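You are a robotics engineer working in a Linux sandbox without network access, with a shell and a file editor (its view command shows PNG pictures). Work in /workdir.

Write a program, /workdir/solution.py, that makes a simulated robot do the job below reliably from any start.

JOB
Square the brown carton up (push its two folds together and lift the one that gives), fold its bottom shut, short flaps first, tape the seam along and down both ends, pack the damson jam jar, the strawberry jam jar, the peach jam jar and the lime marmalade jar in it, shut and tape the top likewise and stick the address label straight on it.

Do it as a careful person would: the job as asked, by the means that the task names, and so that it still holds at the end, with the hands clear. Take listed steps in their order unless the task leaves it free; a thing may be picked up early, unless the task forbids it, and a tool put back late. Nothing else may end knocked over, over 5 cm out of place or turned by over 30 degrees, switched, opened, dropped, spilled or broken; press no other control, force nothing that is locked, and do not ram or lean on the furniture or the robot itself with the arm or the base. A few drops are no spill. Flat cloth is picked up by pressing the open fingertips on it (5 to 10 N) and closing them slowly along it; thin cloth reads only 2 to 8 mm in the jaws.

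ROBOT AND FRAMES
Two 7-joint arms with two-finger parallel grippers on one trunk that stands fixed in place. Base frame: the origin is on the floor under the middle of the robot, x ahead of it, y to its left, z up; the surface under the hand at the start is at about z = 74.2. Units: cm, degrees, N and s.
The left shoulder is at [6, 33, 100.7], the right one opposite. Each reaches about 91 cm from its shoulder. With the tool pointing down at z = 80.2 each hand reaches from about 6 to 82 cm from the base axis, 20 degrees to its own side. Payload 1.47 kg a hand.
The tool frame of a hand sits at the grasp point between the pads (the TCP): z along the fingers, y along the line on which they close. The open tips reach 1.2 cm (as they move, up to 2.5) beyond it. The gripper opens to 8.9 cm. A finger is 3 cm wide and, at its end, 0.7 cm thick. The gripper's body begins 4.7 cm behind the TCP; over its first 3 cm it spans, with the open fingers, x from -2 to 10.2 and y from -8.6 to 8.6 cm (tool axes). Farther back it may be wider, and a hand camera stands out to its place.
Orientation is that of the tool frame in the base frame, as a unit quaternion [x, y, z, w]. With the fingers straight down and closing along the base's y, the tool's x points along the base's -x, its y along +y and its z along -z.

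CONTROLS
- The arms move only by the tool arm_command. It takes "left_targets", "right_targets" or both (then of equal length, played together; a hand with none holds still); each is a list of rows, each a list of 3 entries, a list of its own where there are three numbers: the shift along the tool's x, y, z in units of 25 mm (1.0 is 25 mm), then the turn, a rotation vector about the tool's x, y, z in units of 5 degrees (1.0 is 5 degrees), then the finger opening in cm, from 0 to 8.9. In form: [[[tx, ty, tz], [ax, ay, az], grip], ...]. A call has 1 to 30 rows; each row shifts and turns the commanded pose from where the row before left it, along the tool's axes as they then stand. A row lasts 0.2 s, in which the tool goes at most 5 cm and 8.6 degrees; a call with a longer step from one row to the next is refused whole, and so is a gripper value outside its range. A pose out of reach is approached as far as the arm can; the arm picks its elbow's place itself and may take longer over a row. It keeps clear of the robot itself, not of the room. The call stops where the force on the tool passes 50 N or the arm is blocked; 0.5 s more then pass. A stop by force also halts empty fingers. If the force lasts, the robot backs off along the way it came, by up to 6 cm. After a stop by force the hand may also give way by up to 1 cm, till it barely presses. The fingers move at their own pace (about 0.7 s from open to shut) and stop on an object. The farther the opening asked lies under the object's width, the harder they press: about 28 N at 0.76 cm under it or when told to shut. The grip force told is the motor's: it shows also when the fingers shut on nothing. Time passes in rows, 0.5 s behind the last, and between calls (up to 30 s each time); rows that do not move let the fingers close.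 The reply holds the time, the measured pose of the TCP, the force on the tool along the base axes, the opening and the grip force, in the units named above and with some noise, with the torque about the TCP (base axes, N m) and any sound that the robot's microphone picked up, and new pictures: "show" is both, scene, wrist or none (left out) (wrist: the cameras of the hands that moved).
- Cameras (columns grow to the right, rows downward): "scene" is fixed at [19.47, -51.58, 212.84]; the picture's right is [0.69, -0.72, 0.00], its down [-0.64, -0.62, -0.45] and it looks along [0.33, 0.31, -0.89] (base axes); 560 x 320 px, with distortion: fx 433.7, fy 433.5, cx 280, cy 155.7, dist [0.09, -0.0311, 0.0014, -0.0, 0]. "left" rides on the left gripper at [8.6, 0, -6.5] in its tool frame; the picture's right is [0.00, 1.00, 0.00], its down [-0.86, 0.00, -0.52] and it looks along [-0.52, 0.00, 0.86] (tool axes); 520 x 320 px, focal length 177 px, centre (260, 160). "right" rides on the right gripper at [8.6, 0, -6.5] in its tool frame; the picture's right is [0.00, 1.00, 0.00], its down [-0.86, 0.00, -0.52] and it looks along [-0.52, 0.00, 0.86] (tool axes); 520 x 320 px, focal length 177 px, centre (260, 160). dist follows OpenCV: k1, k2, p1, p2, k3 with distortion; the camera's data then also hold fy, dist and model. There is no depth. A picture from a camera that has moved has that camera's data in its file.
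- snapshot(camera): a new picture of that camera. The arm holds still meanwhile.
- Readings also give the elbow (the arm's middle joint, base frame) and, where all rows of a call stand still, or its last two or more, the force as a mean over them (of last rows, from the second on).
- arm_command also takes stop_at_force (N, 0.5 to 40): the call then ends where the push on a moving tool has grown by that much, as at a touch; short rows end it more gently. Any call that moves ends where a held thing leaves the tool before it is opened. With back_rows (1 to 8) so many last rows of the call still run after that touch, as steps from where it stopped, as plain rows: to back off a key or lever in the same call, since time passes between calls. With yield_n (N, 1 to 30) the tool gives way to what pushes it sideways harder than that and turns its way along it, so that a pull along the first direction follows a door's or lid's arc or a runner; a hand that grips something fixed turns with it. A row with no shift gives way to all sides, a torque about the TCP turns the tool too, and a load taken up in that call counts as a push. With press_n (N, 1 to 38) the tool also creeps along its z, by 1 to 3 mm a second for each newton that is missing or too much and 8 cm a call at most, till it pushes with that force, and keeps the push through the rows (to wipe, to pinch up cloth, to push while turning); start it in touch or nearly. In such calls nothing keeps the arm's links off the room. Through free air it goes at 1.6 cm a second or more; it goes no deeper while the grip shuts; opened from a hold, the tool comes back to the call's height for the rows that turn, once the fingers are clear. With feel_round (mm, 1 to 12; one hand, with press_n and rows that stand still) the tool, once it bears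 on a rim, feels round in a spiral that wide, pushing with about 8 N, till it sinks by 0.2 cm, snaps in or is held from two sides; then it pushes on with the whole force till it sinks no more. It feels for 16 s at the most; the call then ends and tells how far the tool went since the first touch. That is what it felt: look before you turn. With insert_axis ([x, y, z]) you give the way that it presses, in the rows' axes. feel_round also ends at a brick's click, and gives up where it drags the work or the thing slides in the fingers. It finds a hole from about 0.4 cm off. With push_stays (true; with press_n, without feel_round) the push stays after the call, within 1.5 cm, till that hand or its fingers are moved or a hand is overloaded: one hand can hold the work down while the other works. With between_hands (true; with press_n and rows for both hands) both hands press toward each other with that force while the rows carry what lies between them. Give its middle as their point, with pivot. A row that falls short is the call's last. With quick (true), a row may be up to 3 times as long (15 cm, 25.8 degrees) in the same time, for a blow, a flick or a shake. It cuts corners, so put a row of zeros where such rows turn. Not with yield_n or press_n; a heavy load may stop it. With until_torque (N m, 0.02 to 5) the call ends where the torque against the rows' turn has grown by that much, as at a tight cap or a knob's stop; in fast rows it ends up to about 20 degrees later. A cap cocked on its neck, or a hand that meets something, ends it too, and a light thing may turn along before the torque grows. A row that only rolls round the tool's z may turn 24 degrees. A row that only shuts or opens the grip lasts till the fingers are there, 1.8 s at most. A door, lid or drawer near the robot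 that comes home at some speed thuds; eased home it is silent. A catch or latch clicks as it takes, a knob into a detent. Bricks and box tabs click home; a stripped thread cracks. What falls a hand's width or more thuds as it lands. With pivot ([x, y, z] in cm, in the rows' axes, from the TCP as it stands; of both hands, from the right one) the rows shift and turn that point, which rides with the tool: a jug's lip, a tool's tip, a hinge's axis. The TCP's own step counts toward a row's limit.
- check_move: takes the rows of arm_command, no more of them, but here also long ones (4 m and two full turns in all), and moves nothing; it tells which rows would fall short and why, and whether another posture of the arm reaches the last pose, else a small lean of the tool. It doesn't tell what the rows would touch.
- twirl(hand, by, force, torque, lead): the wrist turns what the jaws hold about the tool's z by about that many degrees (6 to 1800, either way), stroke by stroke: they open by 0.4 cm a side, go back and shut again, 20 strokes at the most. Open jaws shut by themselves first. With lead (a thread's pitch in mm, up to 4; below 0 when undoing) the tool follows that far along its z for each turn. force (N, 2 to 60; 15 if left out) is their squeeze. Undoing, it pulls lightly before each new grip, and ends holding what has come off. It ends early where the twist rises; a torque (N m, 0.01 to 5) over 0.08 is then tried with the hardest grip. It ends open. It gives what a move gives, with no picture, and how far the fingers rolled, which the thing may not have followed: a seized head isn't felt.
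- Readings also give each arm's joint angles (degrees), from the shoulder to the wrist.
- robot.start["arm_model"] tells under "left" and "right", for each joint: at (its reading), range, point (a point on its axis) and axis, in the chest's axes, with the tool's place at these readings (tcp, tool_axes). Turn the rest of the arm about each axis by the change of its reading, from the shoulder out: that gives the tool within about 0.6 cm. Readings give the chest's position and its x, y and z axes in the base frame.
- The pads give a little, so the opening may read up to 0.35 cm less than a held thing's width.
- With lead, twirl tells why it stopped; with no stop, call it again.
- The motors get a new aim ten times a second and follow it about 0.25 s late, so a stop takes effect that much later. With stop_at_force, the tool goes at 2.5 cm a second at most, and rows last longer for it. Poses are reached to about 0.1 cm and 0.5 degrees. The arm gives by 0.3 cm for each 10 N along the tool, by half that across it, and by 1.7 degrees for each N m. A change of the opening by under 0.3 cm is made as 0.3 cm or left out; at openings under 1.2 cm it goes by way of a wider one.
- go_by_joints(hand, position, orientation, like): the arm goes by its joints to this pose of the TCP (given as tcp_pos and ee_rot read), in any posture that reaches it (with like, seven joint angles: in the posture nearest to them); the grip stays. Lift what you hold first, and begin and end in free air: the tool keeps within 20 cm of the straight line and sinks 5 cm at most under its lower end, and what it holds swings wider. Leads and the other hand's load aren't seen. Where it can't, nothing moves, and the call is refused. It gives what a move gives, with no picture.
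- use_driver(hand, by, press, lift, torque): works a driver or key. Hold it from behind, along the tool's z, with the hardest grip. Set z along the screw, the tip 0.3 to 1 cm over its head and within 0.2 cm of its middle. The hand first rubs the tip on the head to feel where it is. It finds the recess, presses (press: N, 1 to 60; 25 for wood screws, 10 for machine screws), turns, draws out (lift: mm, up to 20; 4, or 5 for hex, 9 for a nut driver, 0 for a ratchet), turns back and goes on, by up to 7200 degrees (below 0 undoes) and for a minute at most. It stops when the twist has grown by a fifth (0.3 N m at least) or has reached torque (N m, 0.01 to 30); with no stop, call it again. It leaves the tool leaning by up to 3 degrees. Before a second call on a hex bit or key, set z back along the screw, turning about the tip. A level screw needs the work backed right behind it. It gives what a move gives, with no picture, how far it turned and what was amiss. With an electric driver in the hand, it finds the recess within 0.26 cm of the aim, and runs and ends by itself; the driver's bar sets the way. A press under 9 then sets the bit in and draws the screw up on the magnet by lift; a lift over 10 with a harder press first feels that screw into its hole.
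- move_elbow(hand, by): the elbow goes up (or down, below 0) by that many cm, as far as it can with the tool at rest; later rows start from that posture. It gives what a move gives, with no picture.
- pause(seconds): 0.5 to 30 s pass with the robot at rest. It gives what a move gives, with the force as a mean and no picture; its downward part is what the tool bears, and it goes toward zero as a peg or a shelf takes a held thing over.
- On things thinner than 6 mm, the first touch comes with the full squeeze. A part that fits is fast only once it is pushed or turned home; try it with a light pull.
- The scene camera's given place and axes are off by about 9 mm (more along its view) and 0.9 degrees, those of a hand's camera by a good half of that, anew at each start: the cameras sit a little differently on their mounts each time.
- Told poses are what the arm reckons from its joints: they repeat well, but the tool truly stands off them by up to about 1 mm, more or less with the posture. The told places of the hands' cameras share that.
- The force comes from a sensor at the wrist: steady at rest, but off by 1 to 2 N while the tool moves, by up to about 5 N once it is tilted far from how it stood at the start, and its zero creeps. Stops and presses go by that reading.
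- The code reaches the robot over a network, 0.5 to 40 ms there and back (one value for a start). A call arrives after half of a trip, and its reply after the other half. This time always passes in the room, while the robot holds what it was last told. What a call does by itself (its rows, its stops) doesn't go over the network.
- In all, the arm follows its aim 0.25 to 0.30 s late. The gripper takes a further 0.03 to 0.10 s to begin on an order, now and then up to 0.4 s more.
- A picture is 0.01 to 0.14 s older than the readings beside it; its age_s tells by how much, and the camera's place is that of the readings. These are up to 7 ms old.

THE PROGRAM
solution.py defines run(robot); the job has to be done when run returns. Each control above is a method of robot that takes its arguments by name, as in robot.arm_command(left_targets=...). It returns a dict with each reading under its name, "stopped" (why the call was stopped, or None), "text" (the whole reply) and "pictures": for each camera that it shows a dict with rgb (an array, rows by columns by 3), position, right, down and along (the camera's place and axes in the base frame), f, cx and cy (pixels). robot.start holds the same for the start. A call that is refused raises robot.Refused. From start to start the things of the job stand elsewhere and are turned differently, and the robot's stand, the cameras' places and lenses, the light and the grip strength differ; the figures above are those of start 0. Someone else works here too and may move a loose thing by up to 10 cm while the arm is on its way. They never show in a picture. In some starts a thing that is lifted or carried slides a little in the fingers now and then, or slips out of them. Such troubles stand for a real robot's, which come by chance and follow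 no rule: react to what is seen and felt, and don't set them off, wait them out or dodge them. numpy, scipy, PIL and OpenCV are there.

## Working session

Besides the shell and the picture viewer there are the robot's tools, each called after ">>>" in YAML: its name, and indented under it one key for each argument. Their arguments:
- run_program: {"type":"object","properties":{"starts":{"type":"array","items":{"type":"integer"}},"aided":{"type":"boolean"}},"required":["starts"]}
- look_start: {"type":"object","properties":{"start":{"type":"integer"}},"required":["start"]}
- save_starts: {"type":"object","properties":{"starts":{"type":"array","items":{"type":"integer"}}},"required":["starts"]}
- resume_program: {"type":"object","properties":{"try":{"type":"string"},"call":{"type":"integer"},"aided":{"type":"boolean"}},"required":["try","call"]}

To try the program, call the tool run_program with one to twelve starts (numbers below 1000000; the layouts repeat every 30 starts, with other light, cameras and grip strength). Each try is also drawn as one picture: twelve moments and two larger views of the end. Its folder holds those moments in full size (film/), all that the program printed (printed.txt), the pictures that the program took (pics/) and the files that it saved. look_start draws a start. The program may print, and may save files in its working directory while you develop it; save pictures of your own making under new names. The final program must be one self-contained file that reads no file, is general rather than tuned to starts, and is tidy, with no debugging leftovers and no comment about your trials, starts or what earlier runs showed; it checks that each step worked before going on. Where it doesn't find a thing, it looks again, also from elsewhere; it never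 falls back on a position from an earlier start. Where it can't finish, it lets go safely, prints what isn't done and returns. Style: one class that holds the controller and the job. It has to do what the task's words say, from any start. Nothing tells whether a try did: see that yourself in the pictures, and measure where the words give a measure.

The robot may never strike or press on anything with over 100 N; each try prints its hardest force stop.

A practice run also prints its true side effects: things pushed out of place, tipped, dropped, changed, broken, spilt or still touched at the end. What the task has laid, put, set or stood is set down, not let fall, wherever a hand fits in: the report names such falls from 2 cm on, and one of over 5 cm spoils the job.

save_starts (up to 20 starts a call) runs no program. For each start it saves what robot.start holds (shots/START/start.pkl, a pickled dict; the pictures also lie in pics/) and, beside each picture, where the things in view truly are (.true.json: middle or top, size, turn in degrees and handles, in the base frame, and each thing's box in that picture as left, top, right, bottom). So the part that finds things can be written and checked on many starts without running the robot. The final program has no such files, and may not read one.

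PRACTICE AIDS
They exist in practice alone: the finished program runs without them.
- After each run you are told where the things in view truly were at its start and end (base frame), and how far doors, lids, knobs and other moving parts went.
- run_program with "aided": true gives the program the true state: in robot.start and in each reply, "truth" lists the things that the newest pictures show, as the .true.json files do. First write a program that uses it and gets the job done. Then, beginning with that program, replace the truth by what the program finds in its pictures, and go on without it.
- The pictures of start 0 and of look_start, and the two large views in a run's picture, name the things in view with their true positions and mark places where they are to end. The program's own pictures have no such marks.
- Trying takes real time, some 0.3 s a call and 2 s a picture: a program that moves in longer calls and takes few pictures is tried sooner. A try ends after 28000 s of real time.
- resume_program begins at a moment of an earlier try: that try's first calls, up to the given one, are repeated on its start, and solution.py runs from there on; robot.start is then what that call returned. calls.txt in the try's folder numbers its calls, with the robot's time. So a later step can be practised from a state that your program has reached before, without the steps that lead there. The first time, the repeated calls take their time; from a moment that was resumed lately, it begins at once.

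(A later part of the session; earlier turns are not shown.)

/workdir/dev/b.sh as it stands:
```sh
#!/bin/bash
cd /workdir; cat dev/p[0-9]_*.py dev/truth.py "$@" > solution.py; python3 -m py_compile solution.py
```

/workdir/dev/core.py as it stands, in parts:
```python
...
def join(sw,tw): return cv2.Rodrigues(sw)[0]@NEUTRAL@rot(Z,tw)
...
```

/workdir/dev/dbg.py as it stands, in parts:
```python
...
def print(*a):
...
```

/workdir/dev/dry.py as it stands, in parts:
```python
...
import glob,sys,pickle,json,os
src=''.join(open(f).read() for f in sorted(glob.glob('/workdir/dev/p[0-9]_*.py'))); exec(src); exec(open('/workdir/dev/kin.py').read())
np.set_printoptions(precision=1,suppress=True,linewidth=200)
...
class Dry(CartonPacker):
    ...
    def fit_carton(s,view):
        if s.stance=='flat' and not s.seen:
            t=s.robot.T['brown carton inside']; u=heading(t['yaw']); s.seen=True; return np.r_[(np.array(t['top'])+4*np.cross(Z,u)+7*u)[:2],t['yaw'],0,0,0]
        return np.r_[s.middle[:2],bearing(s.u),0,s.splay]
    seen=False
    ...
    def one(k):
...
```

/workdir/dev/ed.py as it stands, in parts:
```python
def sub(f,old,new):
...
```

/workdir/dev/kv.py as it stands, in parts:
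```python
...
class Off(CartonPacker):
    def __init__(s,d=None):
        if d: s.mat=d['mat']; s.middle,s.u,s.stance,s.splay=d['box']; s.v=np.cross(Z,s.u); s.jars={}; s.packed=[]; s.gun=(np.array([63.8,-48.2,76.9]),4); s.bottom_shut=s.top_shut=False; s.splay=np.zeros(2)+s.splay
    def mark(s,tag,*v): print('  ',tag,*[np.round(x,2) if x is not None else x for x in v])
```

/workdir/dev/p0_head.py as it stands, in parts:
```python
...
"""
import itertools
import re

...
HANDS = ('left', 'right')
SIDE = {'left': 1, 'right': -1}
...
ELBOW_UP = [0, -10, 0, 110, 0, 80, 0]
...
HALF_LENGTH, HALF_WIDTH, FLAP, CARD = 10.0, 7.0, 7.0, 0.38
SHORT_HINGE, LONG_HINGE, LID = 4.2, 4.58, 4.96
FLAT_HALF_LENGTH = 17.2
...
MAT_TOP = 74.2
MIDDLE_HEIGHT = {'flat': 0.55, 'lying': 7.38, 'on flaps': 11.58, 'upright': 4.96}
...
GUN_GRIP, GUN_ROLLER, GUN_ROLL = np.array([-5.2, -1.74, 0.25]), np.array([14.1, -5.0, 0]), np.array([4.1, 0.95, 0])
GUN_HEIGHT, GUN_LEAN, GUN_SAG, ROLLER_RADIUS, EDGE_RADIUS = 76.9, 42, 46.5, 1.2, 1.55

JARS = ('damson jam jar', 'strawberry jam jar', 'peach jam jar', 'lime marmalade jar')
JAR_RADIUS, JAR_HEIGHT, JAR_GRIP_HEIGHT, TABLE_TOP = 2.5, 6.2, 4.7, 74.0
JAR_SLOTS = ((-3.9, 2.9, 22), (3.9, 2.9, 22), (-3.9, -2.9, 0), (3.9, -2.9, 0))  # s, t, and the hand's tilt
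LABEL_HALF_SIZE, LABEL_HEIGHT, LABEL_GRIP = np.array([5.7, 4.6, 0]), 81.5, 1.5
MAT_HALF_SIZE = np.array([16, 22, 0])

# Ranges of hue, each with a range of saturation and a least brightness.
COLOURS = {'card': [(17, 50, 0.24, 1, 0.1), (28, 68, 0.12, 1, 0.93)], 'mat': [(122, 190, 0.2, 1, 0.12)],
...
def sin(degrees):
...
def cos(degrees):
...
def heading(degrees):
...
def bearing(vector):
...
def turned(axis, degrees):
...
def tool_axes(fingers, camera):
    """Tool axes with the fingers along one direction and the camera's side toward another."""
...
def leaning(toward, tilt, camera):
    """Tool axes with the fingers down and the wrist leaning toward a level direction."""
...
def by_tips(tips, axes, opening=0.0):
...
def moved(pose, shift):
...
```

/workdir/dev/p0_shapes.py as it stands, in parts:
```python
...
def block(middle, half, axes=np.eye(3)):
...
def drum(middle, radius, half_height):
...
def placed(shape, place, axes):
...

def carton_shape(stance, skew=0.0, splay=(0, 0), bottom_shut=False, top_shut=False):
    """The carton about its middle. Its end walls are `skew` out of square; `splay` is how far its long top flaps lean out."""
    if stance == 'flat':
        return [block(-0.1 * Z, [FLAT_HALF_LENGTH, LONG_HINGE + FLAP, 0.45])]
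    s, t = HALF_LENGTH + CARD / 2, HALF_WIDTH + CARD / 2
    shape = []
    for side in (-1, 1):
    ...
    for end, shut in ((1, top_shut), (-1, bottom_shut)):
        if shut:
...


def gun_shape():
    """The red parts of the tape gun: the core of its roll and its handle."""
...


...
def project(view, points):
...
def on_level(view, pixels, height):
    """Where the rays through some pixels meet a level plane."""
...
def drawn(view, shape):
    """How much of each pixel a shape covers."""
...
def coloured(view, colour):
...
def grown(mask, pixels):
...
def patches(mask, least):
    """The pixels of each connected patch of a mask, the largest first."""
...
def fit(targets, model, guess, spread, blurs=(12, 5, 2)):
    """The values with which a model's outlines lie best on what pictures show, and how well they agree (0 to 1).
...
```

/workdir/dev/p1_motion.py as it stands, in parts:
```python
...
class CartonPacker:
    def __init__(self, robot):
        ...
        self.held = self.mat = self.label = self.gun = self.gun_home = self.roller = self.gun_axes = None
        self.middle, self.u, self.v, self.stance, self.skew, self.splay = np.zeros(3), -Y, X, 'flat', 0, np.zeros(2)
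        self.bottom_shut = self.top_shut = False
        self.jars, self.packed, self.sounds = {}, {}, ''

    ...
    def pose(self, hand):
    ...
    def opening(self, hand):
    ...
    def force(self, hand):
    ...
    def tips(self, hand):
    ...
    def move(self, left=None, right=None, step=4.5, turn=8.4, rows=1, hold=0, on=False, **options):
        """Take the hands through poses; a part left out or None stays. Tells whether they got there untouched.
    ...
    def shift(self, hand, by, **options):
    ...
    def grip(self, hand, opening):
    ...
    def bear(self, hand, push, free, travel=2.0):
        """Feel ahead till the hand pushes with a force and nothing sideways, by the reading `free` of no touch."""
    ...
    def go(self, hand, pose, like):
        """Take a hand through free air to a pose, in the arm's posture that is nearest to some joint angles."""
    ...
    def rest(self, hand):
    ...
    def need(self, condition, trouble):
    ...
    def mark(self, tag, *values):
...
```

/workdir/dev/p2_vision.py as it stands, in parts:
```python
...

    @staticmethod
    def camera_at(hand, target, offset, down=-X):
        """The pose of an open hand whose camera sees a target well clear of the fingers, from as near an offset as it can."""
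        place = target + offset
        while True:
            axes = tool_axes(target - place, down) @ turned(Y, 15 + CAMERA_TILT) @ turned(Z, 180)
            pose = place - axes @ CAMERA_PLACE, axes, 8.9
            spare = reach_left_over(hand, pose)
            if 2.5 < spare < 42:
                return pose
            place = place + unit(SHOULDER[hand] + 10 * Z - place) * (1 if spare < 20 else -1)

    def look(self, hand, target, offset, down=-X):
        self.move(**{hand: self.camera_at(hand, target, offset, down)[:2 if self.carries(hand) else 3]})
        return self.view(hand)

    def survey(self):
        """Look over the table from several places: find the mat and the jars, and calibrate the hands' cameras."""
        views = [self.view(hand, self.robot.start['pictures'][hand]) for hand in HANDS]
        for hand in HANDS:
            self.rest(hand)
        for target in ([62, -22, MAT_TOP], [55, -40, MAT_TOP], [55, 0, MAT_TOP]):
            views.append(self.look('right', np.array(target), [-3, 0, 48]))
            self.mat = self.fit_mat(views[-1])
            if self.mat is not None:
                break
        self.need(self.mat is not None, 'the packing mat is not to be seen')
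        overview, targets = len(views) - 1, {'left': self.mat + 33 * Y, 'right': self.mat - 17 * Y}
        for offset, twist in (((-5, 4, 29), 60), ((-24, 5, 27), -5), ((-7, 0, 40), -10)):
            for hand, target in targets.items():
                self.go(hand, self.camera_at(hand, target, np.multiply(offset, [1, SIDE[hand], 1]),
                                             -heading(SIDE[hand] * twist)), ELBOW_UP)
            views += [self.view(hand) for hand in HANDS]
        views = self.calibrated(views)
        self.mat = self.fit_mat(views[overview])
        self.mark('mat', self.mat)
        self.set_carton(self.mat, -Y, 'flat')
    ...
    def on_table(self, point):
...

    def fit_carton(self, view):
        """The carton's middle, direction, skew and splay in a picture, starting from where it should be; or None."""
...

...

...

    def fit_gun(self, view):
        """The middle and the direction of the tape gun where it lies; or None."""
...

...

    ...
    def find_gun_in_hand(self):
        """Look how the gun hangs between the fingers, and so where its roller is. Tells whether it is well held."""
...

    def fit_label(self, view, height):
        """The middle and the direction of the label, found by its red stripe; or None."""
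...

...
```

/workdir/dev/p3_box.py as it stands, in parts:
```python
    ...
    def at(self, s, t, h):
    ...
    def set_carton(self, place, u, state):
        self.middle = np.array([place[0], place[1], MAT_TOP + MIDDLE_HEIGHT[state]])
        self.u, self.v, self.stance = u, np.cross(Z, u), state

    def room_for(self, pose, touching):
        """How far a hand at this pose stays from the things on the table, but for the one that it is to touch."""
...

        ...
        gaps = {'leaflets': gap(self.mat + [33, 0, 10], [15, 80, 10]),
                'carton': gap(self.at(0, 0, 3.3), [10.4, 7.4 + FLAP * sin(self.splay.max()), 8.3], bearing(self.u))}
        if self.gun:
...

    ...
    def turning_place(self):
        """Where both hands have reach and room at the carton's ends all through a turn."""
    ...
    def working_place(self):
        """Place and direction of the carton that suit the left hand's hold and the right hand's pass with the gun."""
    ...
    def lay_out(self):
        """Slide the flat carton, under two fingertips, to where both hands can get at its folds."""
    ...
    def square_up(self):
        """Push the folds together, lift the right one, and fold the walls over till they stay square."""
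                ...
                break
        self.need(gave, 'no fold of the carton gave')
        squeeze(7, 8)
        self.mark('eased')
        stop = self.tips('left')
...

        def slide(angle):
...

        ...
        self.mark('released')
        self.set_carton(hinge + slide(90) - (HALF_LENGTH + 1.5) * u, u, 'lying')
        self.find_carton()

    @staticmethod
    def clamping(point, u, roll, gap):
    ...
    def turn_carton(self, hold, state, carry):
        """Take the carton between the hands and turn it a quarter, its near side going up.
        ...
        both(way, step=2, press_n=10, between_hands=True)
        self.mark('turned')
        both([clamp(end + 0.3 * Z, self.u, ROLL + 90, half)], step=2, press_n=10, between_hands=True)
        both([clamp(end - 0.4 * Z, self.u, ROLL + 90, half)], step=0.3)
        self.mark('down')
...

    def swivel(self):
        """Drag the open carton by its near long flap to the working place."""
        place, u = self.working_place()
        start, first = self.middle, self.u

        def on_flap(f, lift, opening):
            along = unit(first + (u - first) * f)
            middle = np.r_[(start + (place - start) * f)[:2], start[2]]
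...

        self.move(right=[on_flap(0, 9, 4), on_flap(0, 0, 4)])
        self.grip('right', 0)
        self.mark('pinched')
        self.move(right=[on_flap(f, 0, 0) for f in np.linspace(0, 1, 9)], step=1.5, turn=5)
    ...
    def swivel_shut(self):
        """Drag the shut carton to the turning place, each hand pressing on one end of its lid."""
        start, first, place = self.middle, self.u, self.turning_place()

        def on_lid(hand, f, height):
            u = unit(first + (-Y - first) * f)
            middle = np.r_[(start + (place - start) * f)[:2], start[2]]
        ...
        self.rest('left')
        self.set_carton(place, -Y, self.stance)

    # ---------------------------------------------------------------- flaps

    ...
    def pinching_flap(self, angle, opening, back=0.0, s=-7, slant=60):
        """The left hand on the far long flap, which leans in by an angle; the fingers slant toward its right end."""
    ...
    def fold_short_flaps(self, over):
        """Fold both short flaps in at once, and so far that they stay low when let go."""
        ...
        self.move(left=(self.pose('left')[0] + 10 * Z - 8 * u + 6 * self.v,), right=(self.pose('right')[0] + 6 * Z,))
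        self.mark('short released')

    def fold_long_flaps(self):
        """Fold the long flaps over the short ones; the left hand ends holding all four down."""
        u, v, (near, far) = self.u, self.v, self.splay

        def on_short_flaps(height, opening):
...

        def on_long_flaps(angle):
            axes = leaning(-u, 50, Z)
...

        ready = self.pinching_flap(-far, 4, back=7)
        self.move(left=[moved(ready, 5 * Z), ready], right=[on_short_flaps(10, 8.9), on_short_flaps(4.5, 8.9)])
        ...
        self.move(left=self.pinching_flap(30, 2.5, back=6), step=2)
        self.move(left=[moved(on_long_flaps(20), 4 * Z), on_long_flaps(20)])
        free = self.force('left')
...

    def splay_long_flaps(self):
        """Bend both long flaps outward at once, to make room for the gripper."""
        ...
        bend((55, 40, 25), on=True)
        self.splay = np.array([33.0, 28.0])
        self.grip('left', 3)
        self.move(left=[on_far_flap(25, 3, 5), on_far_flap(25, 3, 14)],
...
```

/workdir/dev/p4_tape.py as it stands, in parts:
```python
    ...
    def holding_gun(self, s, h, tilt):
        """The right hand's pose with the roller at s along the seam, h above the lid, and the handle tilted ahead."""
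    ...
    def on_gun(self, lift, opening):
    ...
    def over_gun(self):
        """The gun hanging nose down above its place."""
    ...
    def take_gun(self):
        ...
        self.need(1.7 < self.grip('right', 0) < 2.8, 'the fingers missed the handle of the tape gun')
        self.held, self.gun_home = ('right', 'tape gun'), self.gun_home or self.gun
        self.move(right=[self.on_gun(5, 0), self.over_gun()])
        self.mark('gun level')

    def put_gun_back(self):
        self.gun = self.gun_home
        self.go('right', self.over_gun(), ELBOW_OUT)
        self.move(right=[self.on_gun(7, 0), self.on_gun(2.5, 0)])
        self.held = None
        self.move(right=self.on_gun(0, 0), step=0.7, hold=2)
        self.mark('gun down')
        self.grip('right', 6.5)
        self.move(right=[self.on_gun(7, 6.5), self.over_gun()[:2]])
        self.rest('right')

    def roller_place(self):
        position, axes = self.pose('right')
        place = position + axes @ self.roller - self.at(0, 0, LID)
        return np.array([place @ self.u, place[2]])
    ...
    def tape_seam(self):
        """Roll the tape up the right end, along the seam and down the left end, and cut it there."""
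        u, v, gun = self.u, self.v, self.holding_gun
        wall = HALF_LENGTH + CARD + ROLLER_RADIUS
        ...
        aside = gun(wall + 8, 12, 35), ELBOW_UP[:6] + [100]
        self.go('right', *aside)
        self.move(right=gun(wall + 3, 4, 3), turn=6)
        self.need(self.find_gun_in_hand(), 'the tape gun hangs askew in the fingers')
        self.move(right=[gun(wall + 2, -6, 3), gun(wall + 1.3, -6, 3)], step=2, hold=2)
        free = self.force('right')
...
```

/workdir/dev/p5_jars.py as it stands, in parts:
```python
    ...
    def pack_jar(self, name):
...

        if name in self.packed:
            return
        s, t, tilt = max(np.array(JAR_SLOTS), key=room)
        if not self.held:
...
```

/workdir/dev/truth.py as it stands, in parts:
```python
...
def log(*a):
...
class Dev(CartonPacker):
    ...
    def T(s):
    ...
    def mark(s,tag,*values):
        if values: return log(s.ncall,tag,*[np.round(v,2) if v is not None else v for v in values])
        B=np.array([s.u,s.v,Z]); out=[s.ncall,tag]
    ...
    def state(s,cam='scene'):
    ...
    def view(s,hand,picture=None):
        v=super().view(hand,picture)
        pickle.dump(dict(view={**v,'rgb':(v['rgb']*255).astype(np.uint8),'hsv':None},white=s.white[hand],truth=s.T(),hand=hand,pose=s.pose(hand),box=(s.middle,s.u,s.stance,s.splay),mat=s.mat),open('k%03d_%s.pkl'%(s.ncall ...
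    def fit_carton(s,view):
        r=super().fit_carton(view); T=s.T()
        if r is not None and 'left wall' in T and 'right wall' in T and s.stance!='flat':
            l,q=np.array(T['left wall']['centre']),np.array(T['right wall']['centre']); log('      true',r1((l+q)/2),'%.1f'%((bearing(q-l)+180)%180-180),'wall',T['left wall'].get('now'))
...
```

View /workdir/v/a.png

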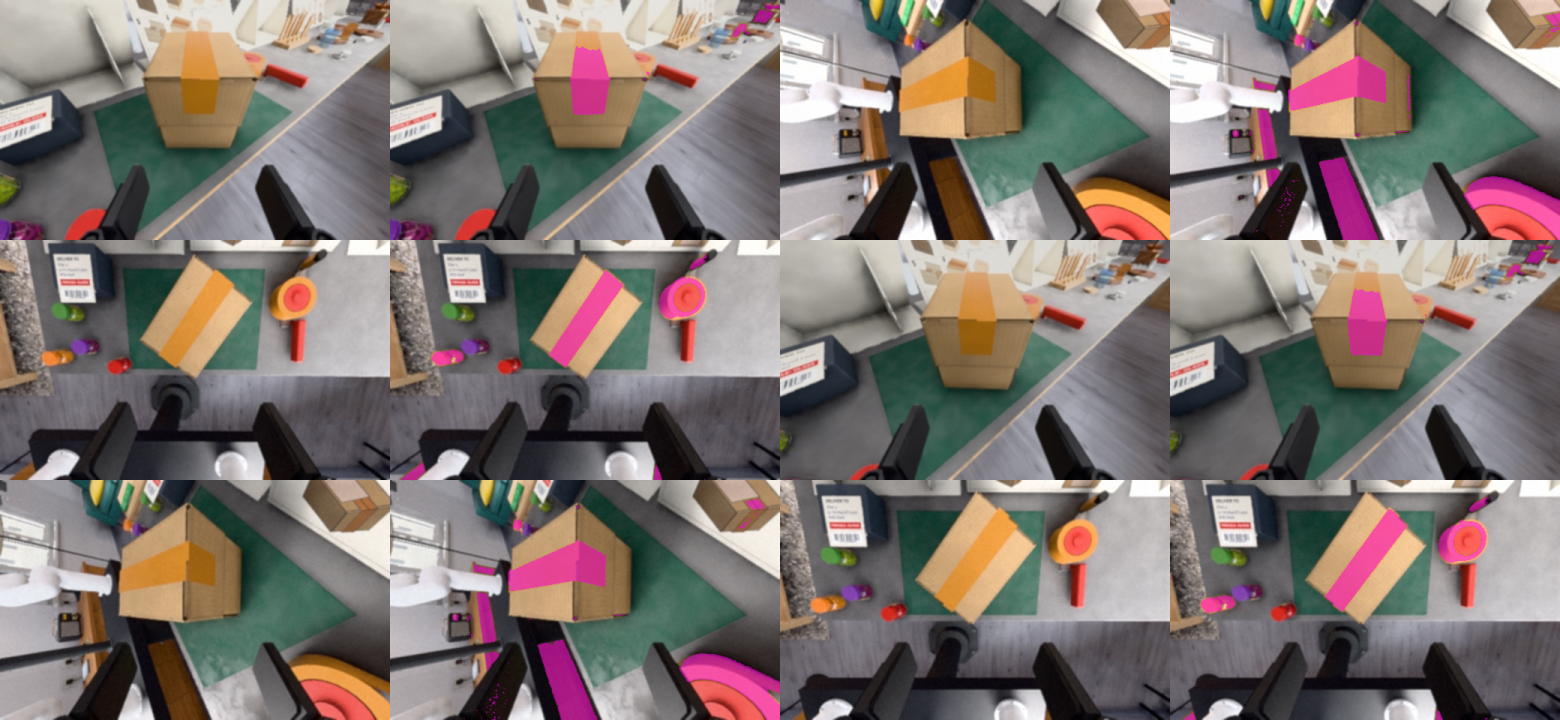

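```bash
cd /workdir && cat dev/ed.py && cp -r dev /tmp/dev_backup_ctx8 && python3 - <<'E'
exec(open('/workdir/dev/ed.py').read())
import re
def rep(file,start,end,new):
    p='/workdir/dev/'+file; s=open(p).read(); i=s.index(start); j=s.index(end,i) if end else len(s); open(p,'w').write(s[:i]+new+s[j:])
rep('p0_shapes.py','def carton_shape','def gun_shape','''def carton_shape(stance, skew, leans):
    """The carton about its middle, with its end walls `skew` out of square.

    `leans` tells, for its bottom and its top, how far the short flaps, the near and the far long flap lean in.
    """
    if stance == 'flat':
        return [block(-0.1 * Z, [FLAT_HALF_LENGTH, LONG_HINGE + FLAP, 0.45])]
    shape = []
    for out, apart, half, hinge, which in ((X, HALF_LENGTH, HALF_WIDTH, SHORT_HINGE, 0), (-X, HALF_LENGTH, HALF_WIDTH, SHORT_HINGE, 0),
                                           (-Y, HALF_WIDTH, HALF_LENGTH, LONG_HINGE, 1), (Y, HALF_WIDTH, HALF_LENGTH, LONG_HINGE, 2)):
        along = np.cross(Z, out)
        shape.append(block((apart + CARD / 2) * out, [half + CARD, CARD / 2, LONG_HINGE], np.column_stack([along, out, Z])))
        for end, lean in zip((-Z, Z), leans[:, which]):
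            flap, face = cos(lean) * end - sin(lean) * out, sin(lean) * end + cos(lean) * out
            shape.append(block(apart * out + hinge * end + FLAP / 2 * flap + CARD / 2 * face, [half, CARD / 2, FLAP / 2],
                               np.column_stack([along, face, flap])))
    turn = turned(X, {'upright': 0, 'lying': 90, 'on flaps': 180}[stance])
    return placed(shape, np.zeros(3), turn @ np.column_stack([X, sin(skew) * X + cos(skew) * Y, Z]))


''')
sub('p1_motion.py',"""        self.middle, self.u, self.v, self.stance, self.skew, self.splay = np.zeros(3), -Y, X, 'flat', 0, np.zeros(2)
        self.bottom_shut = self.top_shut = False
""","""        self.middle, self.u, self.v, self.skew, self.leans = np.zeros(3), -Y, X, 0, np.zeros((2, 3))
        self.stance, self.possible_stances = 'flat', set()
""")
rep('p2_vision.py','    def fit_carton','    def fit_gun','''    def fit_carton(self, view, stance):
        """How well the carton, standing so, fits a picture, and then its middle, direction, skew and splay."""
        def outline(values):
            shape = carton_shape(stance, values[3], np.array([self.leans[0], [self.leans[1, 0], *values[4:]]]))
            return [drawn(view, placed(shape, np.r_[values[:2], height], turned(Z, values[2])))]

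        height, bottom_shut = MAT_TOP + MIDDLE_HEIGHT[stance], self.leans[0].min() > 30
        card, counts = coloured(view, 'card'), view['clear']
        if bottom_shut:
            card = binary_fill_holes(card)
        if self.gun:
            counts = counts & (drawn(view, placed([drum(GUN_ROLL, 6, 3)], self.gun[0], turned(Z, self.gun[1]))) == 0)
        card, splay = grown(~grown(~card, 2), 2), self.leans[1, 1:]
        guesses = [np.r_[self.middle[:2], bearing(self.u), 0, splay]]
        for patch in patches(card & counts, 1500)[:3]:
            points = on_level(view, patch, height + (0 if stance == 'flat' else LID))
            place, size, angle = cv2.minAreaRect(points[:, :2].astype(np.float32))
            turn = (angle + 90 * (size[1] > size[0]) - bearing(self.u) + 90) % 180 - 90
            if self.on_table(place):
                guesses += [np.r_[place, bearing(self.u) + more, 0, splay] for more in (turn, 0)]
        spread = np.r_[9, 9, 30, 0.3 if bottom_shut or stance == 'lying' else 10, 0.1 + np.maximum(0, -splay / 3)]
        best = 0, stance, None
        for guess in guesses:
            values, agreement = fit([(card, counts)], outline, guess, spread)
            self.mark('carton fit', stance, values, agreement)
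            if agreement > best[0] and self.on_table(values):
                best = agreement, stance, values
            if best[0] > GOOD_FIT:
                break
        return best

    def find_carton(self, beside_left=False):
        """Look where the carton is, and in which of the stances that it may have. Gives the view."""
        for aside in (0, 0, 8 * Z - 6 * X, 8 * Z - 10 * Y):
            offset = {'flat': -2 * X + 32 * Z, 'lying': -17 * X + 27 * Z, 'on flaps': -3 * X + 35 * Z,
                      'upright': -1 * X + 41 * Z}[self.stance]
            view = self.look('right', self.middle, aside + (8 * self.u - 4 * self.v + 28 * Z if beside_left else offset))
            agreement, stance, values = max((self.fit_carton(view, stance) for stance in self.possible_stances),
                                            key=lambda one: one[0])
            if agreement > GOOD_FIT:
                before = self.middle
                self.set_carton(values, heading(values[2]), stance)
                if np.linalg.norm(self.middle - before) < 6:
                    self.skew, self.possible_stances = values[3], {stance}
                    return view
        self.need(False, 'the carton is not to be seen as it should stand')

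''')
rep('p2_vision.py','    def fit_label',None,'''    @staticmethod
    def stripes(view, height):
        """The middle and the crosswise direction of each red patch on a level that could be the label's stripe."""
        found = []
        for patch in patches(grown(coloured(view, 'red'), 2), 80)[:8]:
            points = on_level(view, patch, height)[:, :2]
            variances, directions = np.linalg.eigh(np.cov(points.T))
            width, length = np.sqrt(12 * np.abs(variances))
            if 5 < length < 11 and width < 3.5:
                found.append(np.r_[points.mean(0), (bearing(directions[:, 0]) + 90) % 180 - 90])
        return found

    def fit_label(self, view, height):
        """The middle and the direction of the label, lying level; or None."""
        def outline(values):
            return [drawn(view, [block(np.r_[values[:2], height], LABEL_HALF_SIZE, turned(Z, values[2]))])]

        found, value = [], view['hsv'][..., 2]
        for guess in filter(self.on_table, self.stripes(view, height)):
            paper = coloured(view, 'grey') & (value > 0.62 * np.percentile(value[outline(guess)[0] > 0], 80))
            printed = drawn(view, [block(np.r_[guess[:2], height], LABEL_HALF_SIZE - [1.2, 0.8, 0], turned(Z, guess[2]))])
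            found.append(fit([(paper | (printed > 0), view['clear'])], outline, guess, [1.5, 1.5, 6], (3, 1.5)))
        values, agreement = max(found, key=lambda one: one[1], default=(None, 0))
        self.mark('label fit', values, agreement)
        return (np.r_[values[:2], height], values[2]) if agreement > 0.7 else None

    def shows_tape(self, view, stations):
        """Whether the carton's colour is much deeper at each of these places (s, h) on the seam than beside it."""
        def depth(s, t, h):
            column, row = project(view, self.at(s, t, h))
            return cv2.getRectSubPix(view['hsv'][..., 1], (3, 3), (column, row)).mean()

        more = [min(depth(s, t, h) for t in (-0.5, 0.5)) - min(depth(s, t, h) for t in (-5.2, 5.2)) for s, h in stations]
        self.mark('tape', np.array(more))
        return min(more) > 0.08
''')
sub('p0_head.py',"# Ranges of hue,","GOOD_FIT = 0.88\n\n# Ranges of hue,")
sub('p0_head.py',"LABEL_HALF_SIZE, LABEL_HEIGHT, LABEL_GRIP = np.array([5.7, 4.6, 0]), 81.5, 1.5","\n# The label: how far its stripe is from its near end, how deep it is gripped, and by what angle it droops from the fingers.\nLABEL_HALF_SIZE, LABEL_HEIGHT, LABEL_STRIPE, LABEL_GRIP, LABEL_DROOP = np.array([5.7, 4.6, 0]), 81.5, 4.5, 1.5, 9")
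sub('p3_box.py',"""        self.u, self.v, self.stance = u, np.cross(Z, u), state
""","""        self.u, self.v, self.stance = u, np.cross(Z, u), state
        self.possible_stances.add(state)
""")
sub('p3_box.py',"7.4 + FLAP * sin(self.splay.max())","7.4 - FLAP * sin(self.leans[1].min())")
sub('p3_box.py',"""        self.need(gave, 'no fold of the carton gave')
""","""        self.need(gave, 'no fold of the carton gave')
        self.possible_stances.add('lying')
""")
sub('p3_box.py',"""        self.set_carton(hinge + slide(90) - (HALF_LENGTH + 1.5) * u, u, 'lying')
        self.find_carton()
""","""        self.set_carton(hinge + slide(90) - (HALF_LENGTH + 1.5) * u, u, 'lying')
        self.find_carton()
        self.need(self.stance == 'lying', 'the carton sprang back flat')
""")
sub('p3_box.py',"""        self.mark('turned')
""","""        self.mark('turned')
        self.need(np.linalg.norm(self.tips('left') - self.tips('right')) > 2 * half - 2, 'the carton slipped out of the hands')
""")
sub('p3_box.py',"""        place, u = self.working_place()
        start, first = self.middle, self.u
""","""        place, u = self.working_place()
        start, first = self.middle, self.u
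        if np.linalg.norm((place - start)[:2]) < 2.5 and first @ u > cos(6):
            return
""")
sub('p3_box.py',"""        self.grip('right', 0)
        self.mark('pinched')""","""        self.need(0.2 < self.grip('right', 0) < 0.7, 'the right hand missed the near flap')
        self.mark('pinched')""")
sub('p3_box.py',"""        start, first, place = self.middle, self.u, self.turning_place()
""","""        start, first, place = self.middle, self.u, self.turning_place()
        if np.linalg.norm((place - start)[:2]) < 3 and -first[1] > cos(8):
            return
""")
sub('p3_box.py',"""        self.set_carton(place, -Y, self.stance)
""","""        self.set_carton(place, -Y, self.stance)
        self.find_carton()
""")
sub('p3_box.py',"""        self.splay = np.array([33.0, 28.0])
""","""        self.leans[1, 1:] = -33, -28
""")
sub('p3_box.py',"""        u, v, (near, far) = self.u, self.v, self.splay
""","""        u, v, (near, far) = self.u, self.v, -self.upper_flaps()[1:]
""")
rep('p3_box.py',"        def on_long_flaps(angle):","        ready = self.pinching_flap(-far","")
rep('p3_box.py',"        self.move(left=[moved(on_long_flaps(20), 4 * Z)","    def splay_long_flaps",'''
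    def hold_flaps_down(self):
        """Press both half shut long flaps flat with the left hand's two fingers, and keep them so."""
        def on_long_flaps(angle):
            axes = leaning(-self.u, 50, Z)
            t, h = HALF_WIDTH - 5.2 * sin(angle) + CARD * cos(angle), LONG_HINGE + 5.2 * cos(angle) + CARD * sin(angle)
            return by_tips(self.at(-6, 0, h) + 1.5 * axes[:, 0], axes, min(8.9, 2 * t))

        self.move(left=[moved(on_long_flaps(20), 4 * Z), on_long_flaps(20)])
        free = self.force('left')
        self.mark('over')
        self.move(left=[on_long_flaps(angle) for angle in (30, 45, 60, 75, 90, 93)], step=0.6, hold=2)
        self.upper_flaps()[:] = 90
        self.mark('hold')
        if self.tips('right')[2] < self.middle[2] + LID + 5:
            self.shift('right', 12 * Z - 10 * self.v)
        self.need(self.bear('left', -18 * Z, free), 'the left hand missed the long flaps')
        self.mark('shut')

''')
sub('p3_box.py','''"""Fold the long flaps over the short ones; the left hand ends holding all four down."""''','''"""Fold the long flaps over the short ones; the right hand ends holding the near one down."""''')
sub('p3_box.py',"""        self.mark('short released')
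""","""        self.upper_flaps()[0] = 55
        self.mark('short released')
""")
sub('p3_box.py',"""    @staticmethod
    def against_flap""","""    def upper_flaps(self):
        return self.leans[int(self.stance == 'upright')]

    @staticmethod
    def against_flap""")
sub('p4_tape.py',"""        self.held, self.gun_home = ('right', 'tape gun'), self.gun_home or self.gun
        self.move(right=[self.on_gun(5, 0), self.over_gun()])
        self.mark('gun level')
""","""        self.held, self.gun_home = ('right', 'tape gun'), self.gun_home or self.gun
        self.move(right=[self.on_gun(5, 0), self.over_gun()])
        self.mark('gun level')

    def bring_gun(self):
        \"\"\"Get the gun, well held, to the carton's right end.\"\"\"
        if self.held:
            self.put_gun_back()
        self.find_carton(beside_left=True)
        self.take_gun()
        self.need(self.find_gun_in_hand(), 'the tape gun hangs askew in the fingers')
        self.gun_aside()
        self.move(right=self.holding_gun(ROLLER_AT_WALL + 3, 4, 3), turn=6)
        self.need(self.find_gun_in_hand(), 'the tape gun hangs askew in the fingers')

    def gun_aside(self):
        self.go('right', self.holding_gun(ROLLER_AT_WALL + 8, 12, 35), ELBOW_UP[:6] + [100])
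""")
rep('p4_tape.py',"        u, v, gun = self.u, self.v, self.holding_gun","        self.move(right=[gun(wall + 2, -6, 3)","        u, v, gun, wall = self.u, self.v, self.holding_gun, ROLLER_AT_WALL\n")
sub('p4_tape.py',"""        self.go('right', *aside)
        self.rest('left')
""","""        self.gun_aside()
        self.rest('left')

    def check_tape(self):
        view = self.find_carton()
        self.need(self.shows_tape(view, [(s, LID) for s in range(-9, 10, 3)]), 'the tape does not lie along the whole seam')
        for hand, offset, down in (('right', 12 * self.u + 14 * Z - 6 * self.v, -self.v), ('left', 10 * Z - 16 * self.u, -self.u)):
            view = self.look(hand, self.at(-SIDE[hand] * HALF_LENGTH, 0, 3), offset, down)
            self.rest(hand)
            self.need(self.shows_tape(view, [(-SIDE[hand] * (HALF_LENGTH + CARD), LID - down) for down in (1, 2, 3)]),
                      f'the tape does not go down the {hand} end')
""")
sub('p0_head.py',"76.9, 42, 46.5, 1.2, 1.55\n","76.9, 42, 46.5, 1.2, 1.55\nROLLER_AT_WALL = HALF_LENGTH + CARD + ROLLER_RADIUS\n")
sub('p5_jars.py',"""        if name in self.packed:
            return
""","""        if look_first:
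            self.look_into_carton()
        if name in self.packed:
            return
""") if False else None
E
cat > dev/p6_label.py <<'E'

    # ---------------------------------------------------------------- the label

    @staticmethod
    def holding_label(tips, along, pitch, opening=0.0):
        """The left hand with one fingertip over the other, pointing along the label and pitched down."""
        return by_tips(tips, tool_axes(cos(pitch) * along - sin(pitch) * Z, np.cross(along, Z)))[:2] + (opening,)

    def find_label(self):
        place = self.label[0] if self.label else self.mat + [10, 31, 7]
        for offset in ([-6, 0, 22], [-6, 0, 22], [-10, 0, 38], [-10, 15, 38]):
            found = self.fit_label(self.look('left', place, offset), LABEL_HEIGHT)
            if found and np.linalg.norm(found[0] - place) < 4:
                self.label = found
                return
            place = found[0] if found else place
        self.need(False, 'the address label is not to be seen on its feeder')

    def on_feeder(self, back, up, opening):
        along = heading(self.label[1])
        return self.holding_label(self.label[0] + (LABEL_GRIP - LABEL_HALF_SIZE[0] - back) * along + up * Z, along, 20, opening)

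    def take_label(self):
        """Pinch the end of the label that stands out from the feeder, and peel it off."""
        self.rest('left')
        self.find_label()
        self.move(left=[self.on_feeder(7, 10, 3), self.on_feeder(3, 0.6, 3)])
        self.need(self.move(left=self.on_feeder(0, 0.5, 3), stop_at_force=5), 'the fingers ran into the label feeder')
        self.grip('left', 0)
        self.mark('label gripped')
        self.move(left=[self.on_feeder(back, up, 0) for back, up in ((-0.1, 1.2), (0, 2), (0.3, 3.5), (1, 5))], step=0.5)
        self.move(left=self.on_feeder(4, 14, 0), step=2)
        self.label_in_hand = True

    def find_label_in_hand(self, view):
        """How far the label has slid in the left fingers: ahead, to the left, and round."""
        fingers, camera = self.pose('left')[1][:, 2], self.pose('left')[1][:, 0]
        along = turned(camera, -LABEL_DROOP) @ fingers
        plane = np.column_stack([along, -camera, np.cross(camera, along)])
        stripe = self.tips('left') + (LABEL_STRIPE - LABEL_GRIP) * along
        found = self.stripes({**view, 'place': (view['place'] - stripe) @ plane, 'axes': plane.T @ view['axes']}, 0)
        found = [slide for slide in found if np.linalg.norm(slide[:2]) < 3]
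        self.mark('label in hand', *found, 0)
        self.label_in_hand = bool(found)
        self.need(found, 'the label is not in the fingers')
        return found[0] * (abs(found[0]) > [1, 1, 3])

    def rubbing(self, s, t, height):
        return by_tips(self.at(s, t, LID + height), leaning(self.u, 10, -self.v))

    def rub(self, first, last, t):
        """Press the right fingertips on the lid, and stroke along it."""
        self.move(right=[self.rubbing(first, t, 3), self.rubbing(first, t, 0.6)], hold=2)
        self.need(self.bear('right', -7 * Z, self.force('right')), 'the right hand missed the lid')
        self.move(right=(self.aim['right'][0] + (last - first) * self.u,), step=0.6, on=True, press_n=7)
        self.mark('rubbed')

    def lay_label(self):
        """Lay the label on the lid from its far end on, and let it go while the right hand holds it down."""
        self.move(left=self.holding_label(self.at(-16, 0, LID + 12), self.u, 35), step=3.5)
        ahead, left, turn = self.find_label_in_hand(self.find_carton(beside_left=True))
        along = turned(Z, -turn) @ self.u
        stripe = self.at(LABEL_STRIPE - LABEL_HALF_SIZE[0], 0, LID)
        free_length = 2 * LABEL_HALF_SIZE[0] - LABEL_GRIP + ahead
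        far_end = stripe - left * np.cross(Z, along) + (2 * LABEL_HALF_SIZE[0] - LABEL_STRIPE + 0.2) * along

        def laying(angle):
            return self.holding_label(far_end + (free_length - 0.15) * (sin(angle) * Z - cos(angle) * along), along, 35)

        self.move(right=self.rubbing(12, -2, 14))
        self.move(left=[moved(laying(48), 4 * Z), moved(laying(48), Z)], step=2.5)
        self.move(left=[laying(angle) for angle in (48, 36, 24, 14, 8)], step=0.6)
        self.mark('laid')
        self.rub(4.5, 0.5, 0)
        self.grip('left', 1.5)
        self.label_in_hand, self.label_laid = False, True
        self.shift('left', 0.8 * Z - 3 * along, step=0.4)
        self.shift('left', 10 * Z - 6 * along)
        self.mark('let go')
        self.shift('right', 3 * Z, on=True)
        self.rest('left')

    def stick_label(self):
        if not self.label_laid:
            if not self.label_in_hand:
                self.take_label()
            self.lay_label()
        for t, first, last in ((0, 0.5, -5.4), (0, 0, 5.4), (3.1, 5.2, -5.4), (-3.1, 5.2, -5.4)):
            self.rub(first, last, t)
            self.shift('right', 3 * Z)
        self.shift('right', 8 * Z)
        self.grip('right', 8.9)
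        found = self.fit_label(self.find_carton(), self.middle[2] + LID)
        self.need(found, 'the label is not to be seen on the carton')
        self.mark('label on lid', np.array([self.u, self.v]) @ (found[0] - self.middle), (found[1] - bearing(self.u) + 90) % 180 - 90)
        self.need(abs(heading(found[1]) @ self.v) < sin(8), 'the label sits askew')
E
cat > dev/p7_run.py <<'E'

    # ---------------------------------------------------------------- the job

    def square_carton(self):
        self.find_carton()
        if self.stance == 'flat':
            self.lay_out()
            self.square_up()

    def stand_on_flaps(self):
        if self.stance == 'lying':
            self.turn_carton((0, 1.4), 'on flaps', 15.8)
            self.find_carton()
        self.need(self.stance == 'on flaps', 'the carton did not stay on its flaps')

    def shut_and_tape(self):
        """Fold the upper flaps, the short ones first, and tape their seam."""
        if self.upper_flaps()[0] < 30:
            self.swivel()
            self.fold_short_flaps(106 if self.packed else 118)
        if self.upper_flaps()[1:].min() < 30:
            self.fold_long_flaps()
        self.hold_flaps_down()
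        self.attempt(self.bring_gun, hands=['right'])
        self.tape_seam()
        self.attempt(self.put_gun_back, hands=['right'])
        self.check_tape()

    def turn_over(self):
        if self.stance == 'on flaps':
            self.find_carton()
            self.swivel_shut()
            self.turn_carton((0, 0), 'lying', 15)
            self.find_carton()
        if self.stance == 'lying':
            self.turn_carton((-2.5, 1.5), 'upright', 14)
            self.find_carton()
        self.need(self.stance == 'upright', 'the carton did not turn over')

    def open_wide(self):
        self.swivel()
        self.splay_long_flaps()
        self.look_into_carton()

    def withdraw(self, hands):
        """Take hands up and away; one that carries nothing opens and goes to its resting place."""
        for hand in hands:
            carries = self.carries(hand) or (hand == 'left' and self.label_in_hand)
            if not carries and self.aim[hand][2] == 0 and 0.2 < self.opening(hand) < 6:
                self.grip(hand, self.opening(hand) + 2)
            self.shift(hand, max(0, 102 - self.pose(hand)[0][2]) * Z)
            if not carries:
                self.grip(hand, 8.9)
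                self.rest(hand)

    def attempt(self, step, look_again=None, hands=HANDS, tries=3):
        """Do a step; after trouble, draw back, look how things stand and try again."""
        for done in range(tries):
            try:
                if done:
                    self.withdraw(hands)
                    if look_again:
                        look_again()
                return step()
            except Trouble as trouble:
                self.mark('TROUBLE ' + str(trouble))
                if done == tries - 1:
                    raise

    def steps(self):
        """The steps of the job: what each is called, how it is done, and how things are looked at before another try."""
        return [('looking the table over', self.survey, None), ('squaring the carton up', self.square_carton, None),
                ('standing it bottom up', self.stand_on_flaps, self.find_carton),
                ('shutting and taping its bottom', self.shut_and_tape, self.find_carton),
                ('turning it over', self.turn_over, self.find_carton), ('opening it wide', self.open_wide, self.find_carton),
                *((f'packing the {name}', functools.partial(self.pack_jar, name), self.look_into_carton) for name in JARS),
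                ('shutting and taping its top', self.shut_and_tape, self.find_carton),
                ('sticking the label on', self.stick_label, None)]

    def do_job(self):
        steps = self.steps()
        try:
            while steps:
                self.attempt(*steps[0][1:])
                self.mark('DONE ' + steps[0][0])
                steps.pop(0)
        except Trouble as trouble:
            print(f'Stopped because {trouble}. Not done: {", ".join(step[0] for step in steps)}.')
        self.withdraw(HANDS)
E
python3 - <<'E'
exec(open('/workdir/dev/ed.py').read())
sub('p0_head.py','import itertools\n','import functools\nimport itertools\n')
sub('p1_motion.py',"        self.jars, self.packed, self.sounds","        self.label_in_hand = self.label_laid = False\n        self.jars, self.packed, self.sounds")
sub('truth.py',"""    def fit_carton(s,view):
        r=super().fit_carton(view); T=s.T()
        if r is not None and""","""    def fit_carton(s,view,stance):
        r=super().fit_carton(view,stance); T=s.T()
        if r[0]>GOOD_FIT and""")
sub('truth.py',"box=(s.middle,s.u,s.stance,s.splay)","box=(s.middle,s.u,s.stance,s.leans),gun=s.gun")
sub('truth.py',"*[np.round(v,2) if v is not None else v for v in values]","*[np.round(v,2) if v is not None and not isinstance(v,str) else v for v in values]")
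sub('kv.py',"s.middle,s.u,s.stance,s.splay=d['box']","s.middle,s.u,s.stance,s.leans=d['box']")
sub('kv.py',"s.gun=(np.array([63.8,-48.2,76.9]),4); s.bottom_shut=s.top_shut=False; s.splay=np.zeros(2)+s.splay","s.gun=d.get('gun')")
sub('kv.py',"if x is not None else x","if x is not None and not isinstance(x,str) else x")
sub('dry.py',"""    def fit_carton(s,view):""","""    def shows_tape(s,*a): return True
    def find_label_in_hand(s,view): return 0,0,0
    def look_into_carton(s): s.find_carton(); s.packed={n:np.array(q[:2]) for n,q in zip(JARS[:s.njar],JAR_SLOTS)}
    njar=0
    def set_jar_down(s,hand,pose,way):
        s.need(1,0); s.move(**{hand:pose[:2]}); s.mark('jar down'); s.held=None; s.grip(hand,6.2); s.shift(hand,-9*way)
        if hand=='right': s.njar+=1
        else: s.robot.jars[s.cur]=np.r_[pose[0][:2],77.2]
    def take_jar(s,hand,name,tilts):
        s.cur=name; keep=s.robot.jars.pop(name); s.fit_jar=lambda v,n,foot=0:keep if n==name else s.robot.jars.get(n); r=super().take_jar(hand,name,tilts); del s.fit_jar
        if r is None: s.robot.jars[name]=keep
        return r
    def find_carton(s,beside_left=False): s.possible_stances={s.stance}; return super().find_carton(beside_left)
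    def fit_carton(s,view,stance): return 1,stance,s.fit_carton0(view)
    def fit_carton0(s,view):""")
sub('dry.py',"bearing(s.u),0,s.splay]","bearing(s.u),0,0,0]")
E
cat > dev/x1.py <<'E'
def run(robot):
    b=Dev(robot); b.peek=('released','down','short released','shut','cut','swivelled','splayed','jar down','laid','let go')
    b.do_job(); b.state()
E
cat > dev/dryjob.py <<'E'
def job(b):
    b.do_job()
E
dev/b.sh dev/x1.py && time python3 dev/dry.py 2>&1 | cut -c1-150 | tail -70
```

```text
def sub(f,old,new):
    f='/workdir/dev/'+f; s=open(f).read(); assert s.count(old)==1,(f,s.count(old),old); open(f,'w').write(s.replace(old,new))
def between(f,first,last,new):
    """replace from the text `first` up to (not including) the text `last` (None: end)"""
    f='/workdir/dev/'+f; s=open(f).read(); a=s.index(first); b=len(s) if last is None else s.index(last,a+1); open(f,'w').write(s[:a]+new+s[b:])
jar gripped | L lime | n=1 7:-0.6
jar gripped | L stand | n=2 8:-1.4 13:-0.5
floor | L strawberry | n=1 13:-0.1
flat | L strawberry | n=1 13:-0.0
lifted | L strawberry | n=1 13:-0.0
eased | L strawberry | n=1 13:-0.0
view on flaps | R reach | n=5 28:-2.0 20:-1.5 19:-1.2 15:-0.3 13:-0.2
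down near wall | R torso | n=5 28:-1.8 20:-1.3 19:-0.9 13:-0.6 22:-0.5
view upright | R reach | n=5 28:-2.0 20:-1.5 19:-1.2 15:-0.2 13:-0.2
cut | R J3 | n=5 19:-2.4 20:-2.2 13:-2.1 22:-2.0 28:-1.9
gun down | R J3 | n=5 20:-1.2 13:-1.1 28:-1.1 22:-1.1 19:-0.8
laid | R ik | n=5 19:-6.8 22:-1.6 13:-1.4 28:-0.7 20:-0.2
view flat | L torso | n=1 15:-1.0
view on flaps | L reach | n=4 28:-1.5 20:-1.0 15:-0.6 19:-0.4
gun down | L ik | n=1 17:-0.0
floor | L peach | n=1 18:-0.8
flat | L peach | n=1 18:-0.7
lifted | L peach | n=1 18:-0.7
eased | L peach | n=1 18:-0.7
arc | L peach | n=1 18:-0.8
turned | L reach | n=3 28:-1.1 19:-0.9 20:-0.7
turned | R reach | n=3 28:-1.6 20:-1.2 19:-1.1
down | L reach | n=3 28:-1.2 19:-0.8 20:-0.7
down | R reach | n=3 28:-1.3 19:-0.9 20:-0.9
short ready | R reach | n=1 19:-1.4
half way | R reach | n=1 19:-0.6
view lying | L lime | n=2 28:-1.1 19:-0.2
down | L feeder | n=3 19:-1.1 20:-0.8 28:-0.1
view upright | L reach | n=3 28:-1.6 19:-0.6 20:-0.3
laid | L J5 | n=1 19:-0.5
rubbed | R ik | n=4 28:-49.8 20:-49.3 22:-48.5 19:-39.4
rubbed | R reach | n=1 19:-2.7
rubbed | R J4 | n=4 19:-1.0 20:-1.0 22:-1.0 28:-1.0
rubbed | R table | n=4 28:-7.6 22:-6.7 20:-6.6 19:-3.7
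rubbed | arms | n=1 19:-3.5
let go | arms | n=2 19:-3.5 22:-0.1
view on flaps | L J5 | n=2 20:-5.0 28:-4.3
view on flaps | L J7 | n=2 20:-1.4 28:-0.8
view lying | R reach | n=2 28:-0.7 20:-0.2
view upright | L J7 | n=2 28:-2.0 20:-0.7
laid | L ik | n=2 28:-131.8 20:-20.4
laid | L J4 | n=2 20:-1.0 28:-1.0
let go | L ik | n=2 28:-151.9 20:-147.6
let go | L J3 | n=2 28:-4.1 20:-3.4
let go | L J4 | n=2 20:-1.0 28:-1.0
let go | L J6 | n=2 20:-1.0 28:-1.0
let go | L J7 | n=2 20:-2.0 28:-2.0
rubbed | R J2 | n=3 28:-0.4 22:-0.1 20:-0.1
view upright | R ik | n=3 28:-50.2 20:-49.6 22:-48.8
view upright | R J4 | n=3 20:-1.0 22:-1.0 28:-1.0
view upright | R table | n=3 28:-6.0 22:-4.7 20:-4.7
end | R ik | n=3 20:-48.6 28:-48.3 22:-47.3
end | R J4 | n=3 20:-1.0 22:-1.0 28:-1.0
clamped | L damson | n=2 25:-0.4 28:-0.2
clamped | L lime | n=2 26:-0.4 29:-0.1
jar gripped | L peach | n=1 26:-0.1
view on flaps | R ik | n=1 28:-23.4
view on flaps | R J4 | n=1 28:-1.0
down near wall | arms | n=1 28:-0.1
down | L lime | n=1 28:-1.0
view lying | L feeder | n=1 28:-1.1
view upright | L lime | n=1 28:-0.4
splayed | L ik | n=1 28:-0.1
splayed | L reach | n=1 28:-2.6
view upright | L J2 | n=1 28:-1.0
view upright | L J4 | n=1 28:-1.0
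view upright | L J6 | n=1 28:-1.0
view upright | L torso | n=1 28:-12.5
laid | L J7 | n=1 28:-2.0
view upright | R J2 | n=1 28:-0.0
real	1m53.373s
user	3m32.236s
sys	0m0.260s
```

```bash
cd /workdir && python3 - <<'E'
exec(open('/workdir/dev/ed.py').read())
sub('p6_label.py',"leaning(self.u, 10, -self.v))","leaning(-self.v, 20, self.v))")
sub('p6_label.py',"self.rubbing(12, -2, 14)","self.rubbing(9, -3, 12)")
E
FULL=1 python3 dev/dry.py 28 19 2>&1 | cut -c1-190 | awk '/DONE shutting and taping its top/{p=1} /calls/{p=0;print} p'
```

```text
28 [ 71.1 -33.   74.2] 332 calls 671 s
   DONE shutting and taping its top {} [[-1,-29,-2,119,-1,90,-3],[-1,-13,-2,102,0,90,-3]]
   view upright {} [[20,34,13,85,-37,39,55],[-1,-13,-2,102,0,90,-3]]
   label gripped {'L feeder': -1.8} [[37,48,-4,87,-117,37,51],[-1,-13,-2,102,0,90,-3]]
   view upright {'L feeder': -0.6} [[24,19,14,104,-127,-4,29],[0,4,-4,110,21,57,-14]]
   laid {'L ik': -131.8, 'L J4': -1.0, 'L J7': -2.0} [[-36,71,-106,-3,-124,-69,175],[-4,18,-2,95,19,55,-60]]
   rubbed {} [[-36,71,-106,-3,-124,-69,175],[1,18,1,114,22,33,-58]]
   let go {'L ik': -151.9, 'L J3': -4.1, 'L J4': -1.0, 'L J6': -1.0, 'L J7': -2.0} [[6,-75,-156,-3,-82,-95,175],[1,18,1,114,22,33,-58]]
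   rubbed {} [[-1,-29,-2,119,-1,90,-3],[5,12,3,123,22,29,-53]]
   rubbed {} [[-1,-29,-2,119,-1,90,-3],[-1,24,0,105,23,37,-61]]
   rubbed {} [[-1,-29,-2,119,-1,90,-3],[8,16,2,118,20,30,-50]]
   rubbed {} [[-1,-29,-2,119,-1,90,-3],[4,8,1,128,24,28,-57]]
   view upright {} [[-1,-29,-2,119,-1,90,-3],[3,-6,5,105,-2,63,9]]
   DONE sticking the label on {} [[-1,-29,-2,119,-1,90,-3],[3,-6,5,105,-2,63,9]]
   end {} [[-1,-29,-2,119,-1,90,-3],[-1,-13,-2,102,0,90,-3]]
19 [ 76.1 -18.   74.2] 351 calls 702 s
   DONE shutting and taping its top {} [[-1,-29,-2,119,-1,90,-3],[-1,-13,-2,102,0,90,-3]]
   view upright {} [[13,34,5,86,-22,31,33],[-1,-13,-2,102,0,90,-3]]
   label gripped {'L feeder': -1.7} [[34,51,-22,83,-144,20,80],[-1,-13,-2,102,0,90,-3]]
   view upright {'L J5': -1.4, 'L feeder': -0.6} [[29,17,7,101,-157,-6,62],[1,13,0,98,18,58,-5]]
   laid {'L J5': -0.5} [[33,48,2,72,-135,-6,40],[-4,28,5,80,14,58,-55]]
   rubbed {} [[33,48,2,72,-135,-6,40],[1,27,7,102,16,36,-53]]
   let go {} [[33,22,0,95,-137,-9,43],[1,27,7,102,16,36,-53]]
   rubbed {} [[-1,-29,-2,119,-1,90,-3],[4,20,8,112,16,31,-49]]
   rubbed {} [[-1,-29,-2,119,-1,90,-3],[-1,33,6,92,15,41,-55]]
   rubbed {} [[-1,-29,-2,119,-1,90,-3],[7,25,7,106,14,33,-45]]
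   rubbed {} [[-1,-29,-2,119,-1,90,-3],[3,16,8,118,19,30,-53]]
   view upright {} [[-1,-29,-2,119,-1,90,-3],[9,3,5,94,-5,65,16]]
   DONE sticking the label on {} [[-1,-29,-2,119,-1,90,-3],[9,3,5,94,-5,65,16]]
   end {} [[-1,-29,-2,119,-1,90,-3],[-1,-13,-2,102,0,90,-3]]
```

```bash
cd /workdir && python3 - <<'E'
exec(open('/workdir/dev/ed.py').read())
sub('p6_label.py',"self.u, 35), step=3.5)","self.u, 48), step=3.5)")
sub('p6_label.py',"* along), along, 35)","* along), along, 48)")
sub('p6_label.py',"[moved(laying(48), 4 * Z), moved(laying(48), Z)]","[moved(laying(59), 3.5 * Z), moved(laying(59), Z)]")
sub('p6_label.py',"(48, 36, 24, 14, 8)","(59, 48, 36, 24, 14, 8)")
sub('p0_head.py',"81.5, 4.5, 1.5, 9","81.5, 4.5, 1.5, 6")
E
cat > dev/t.sh <<'E'
#!/bin/bash
# troubles and milestones of the last n runs
cd /workdir; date; for R in $(ls -d runs/* | tail -${1:-1}); do echo "== $R $(grep -c DONE $R/log.txt) steps; $(tail -1 $R/calls.txt | cut -d' ' -f1-3)"; grep -E "TROUBLE|!!|label on lid|label in hand" $R/log.txt | grep -v "row 1'\]" | sed -E 's/ L\[.*//; s/; the commanded pose is now the measured one//' | cut -c1-${2:-200}; tail -4 $R/printed.txt | cut -c1-250; done
E
chmod +x dev/t.sh; dev/b.sh dev/x1.py
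```

```text
(no output)
```

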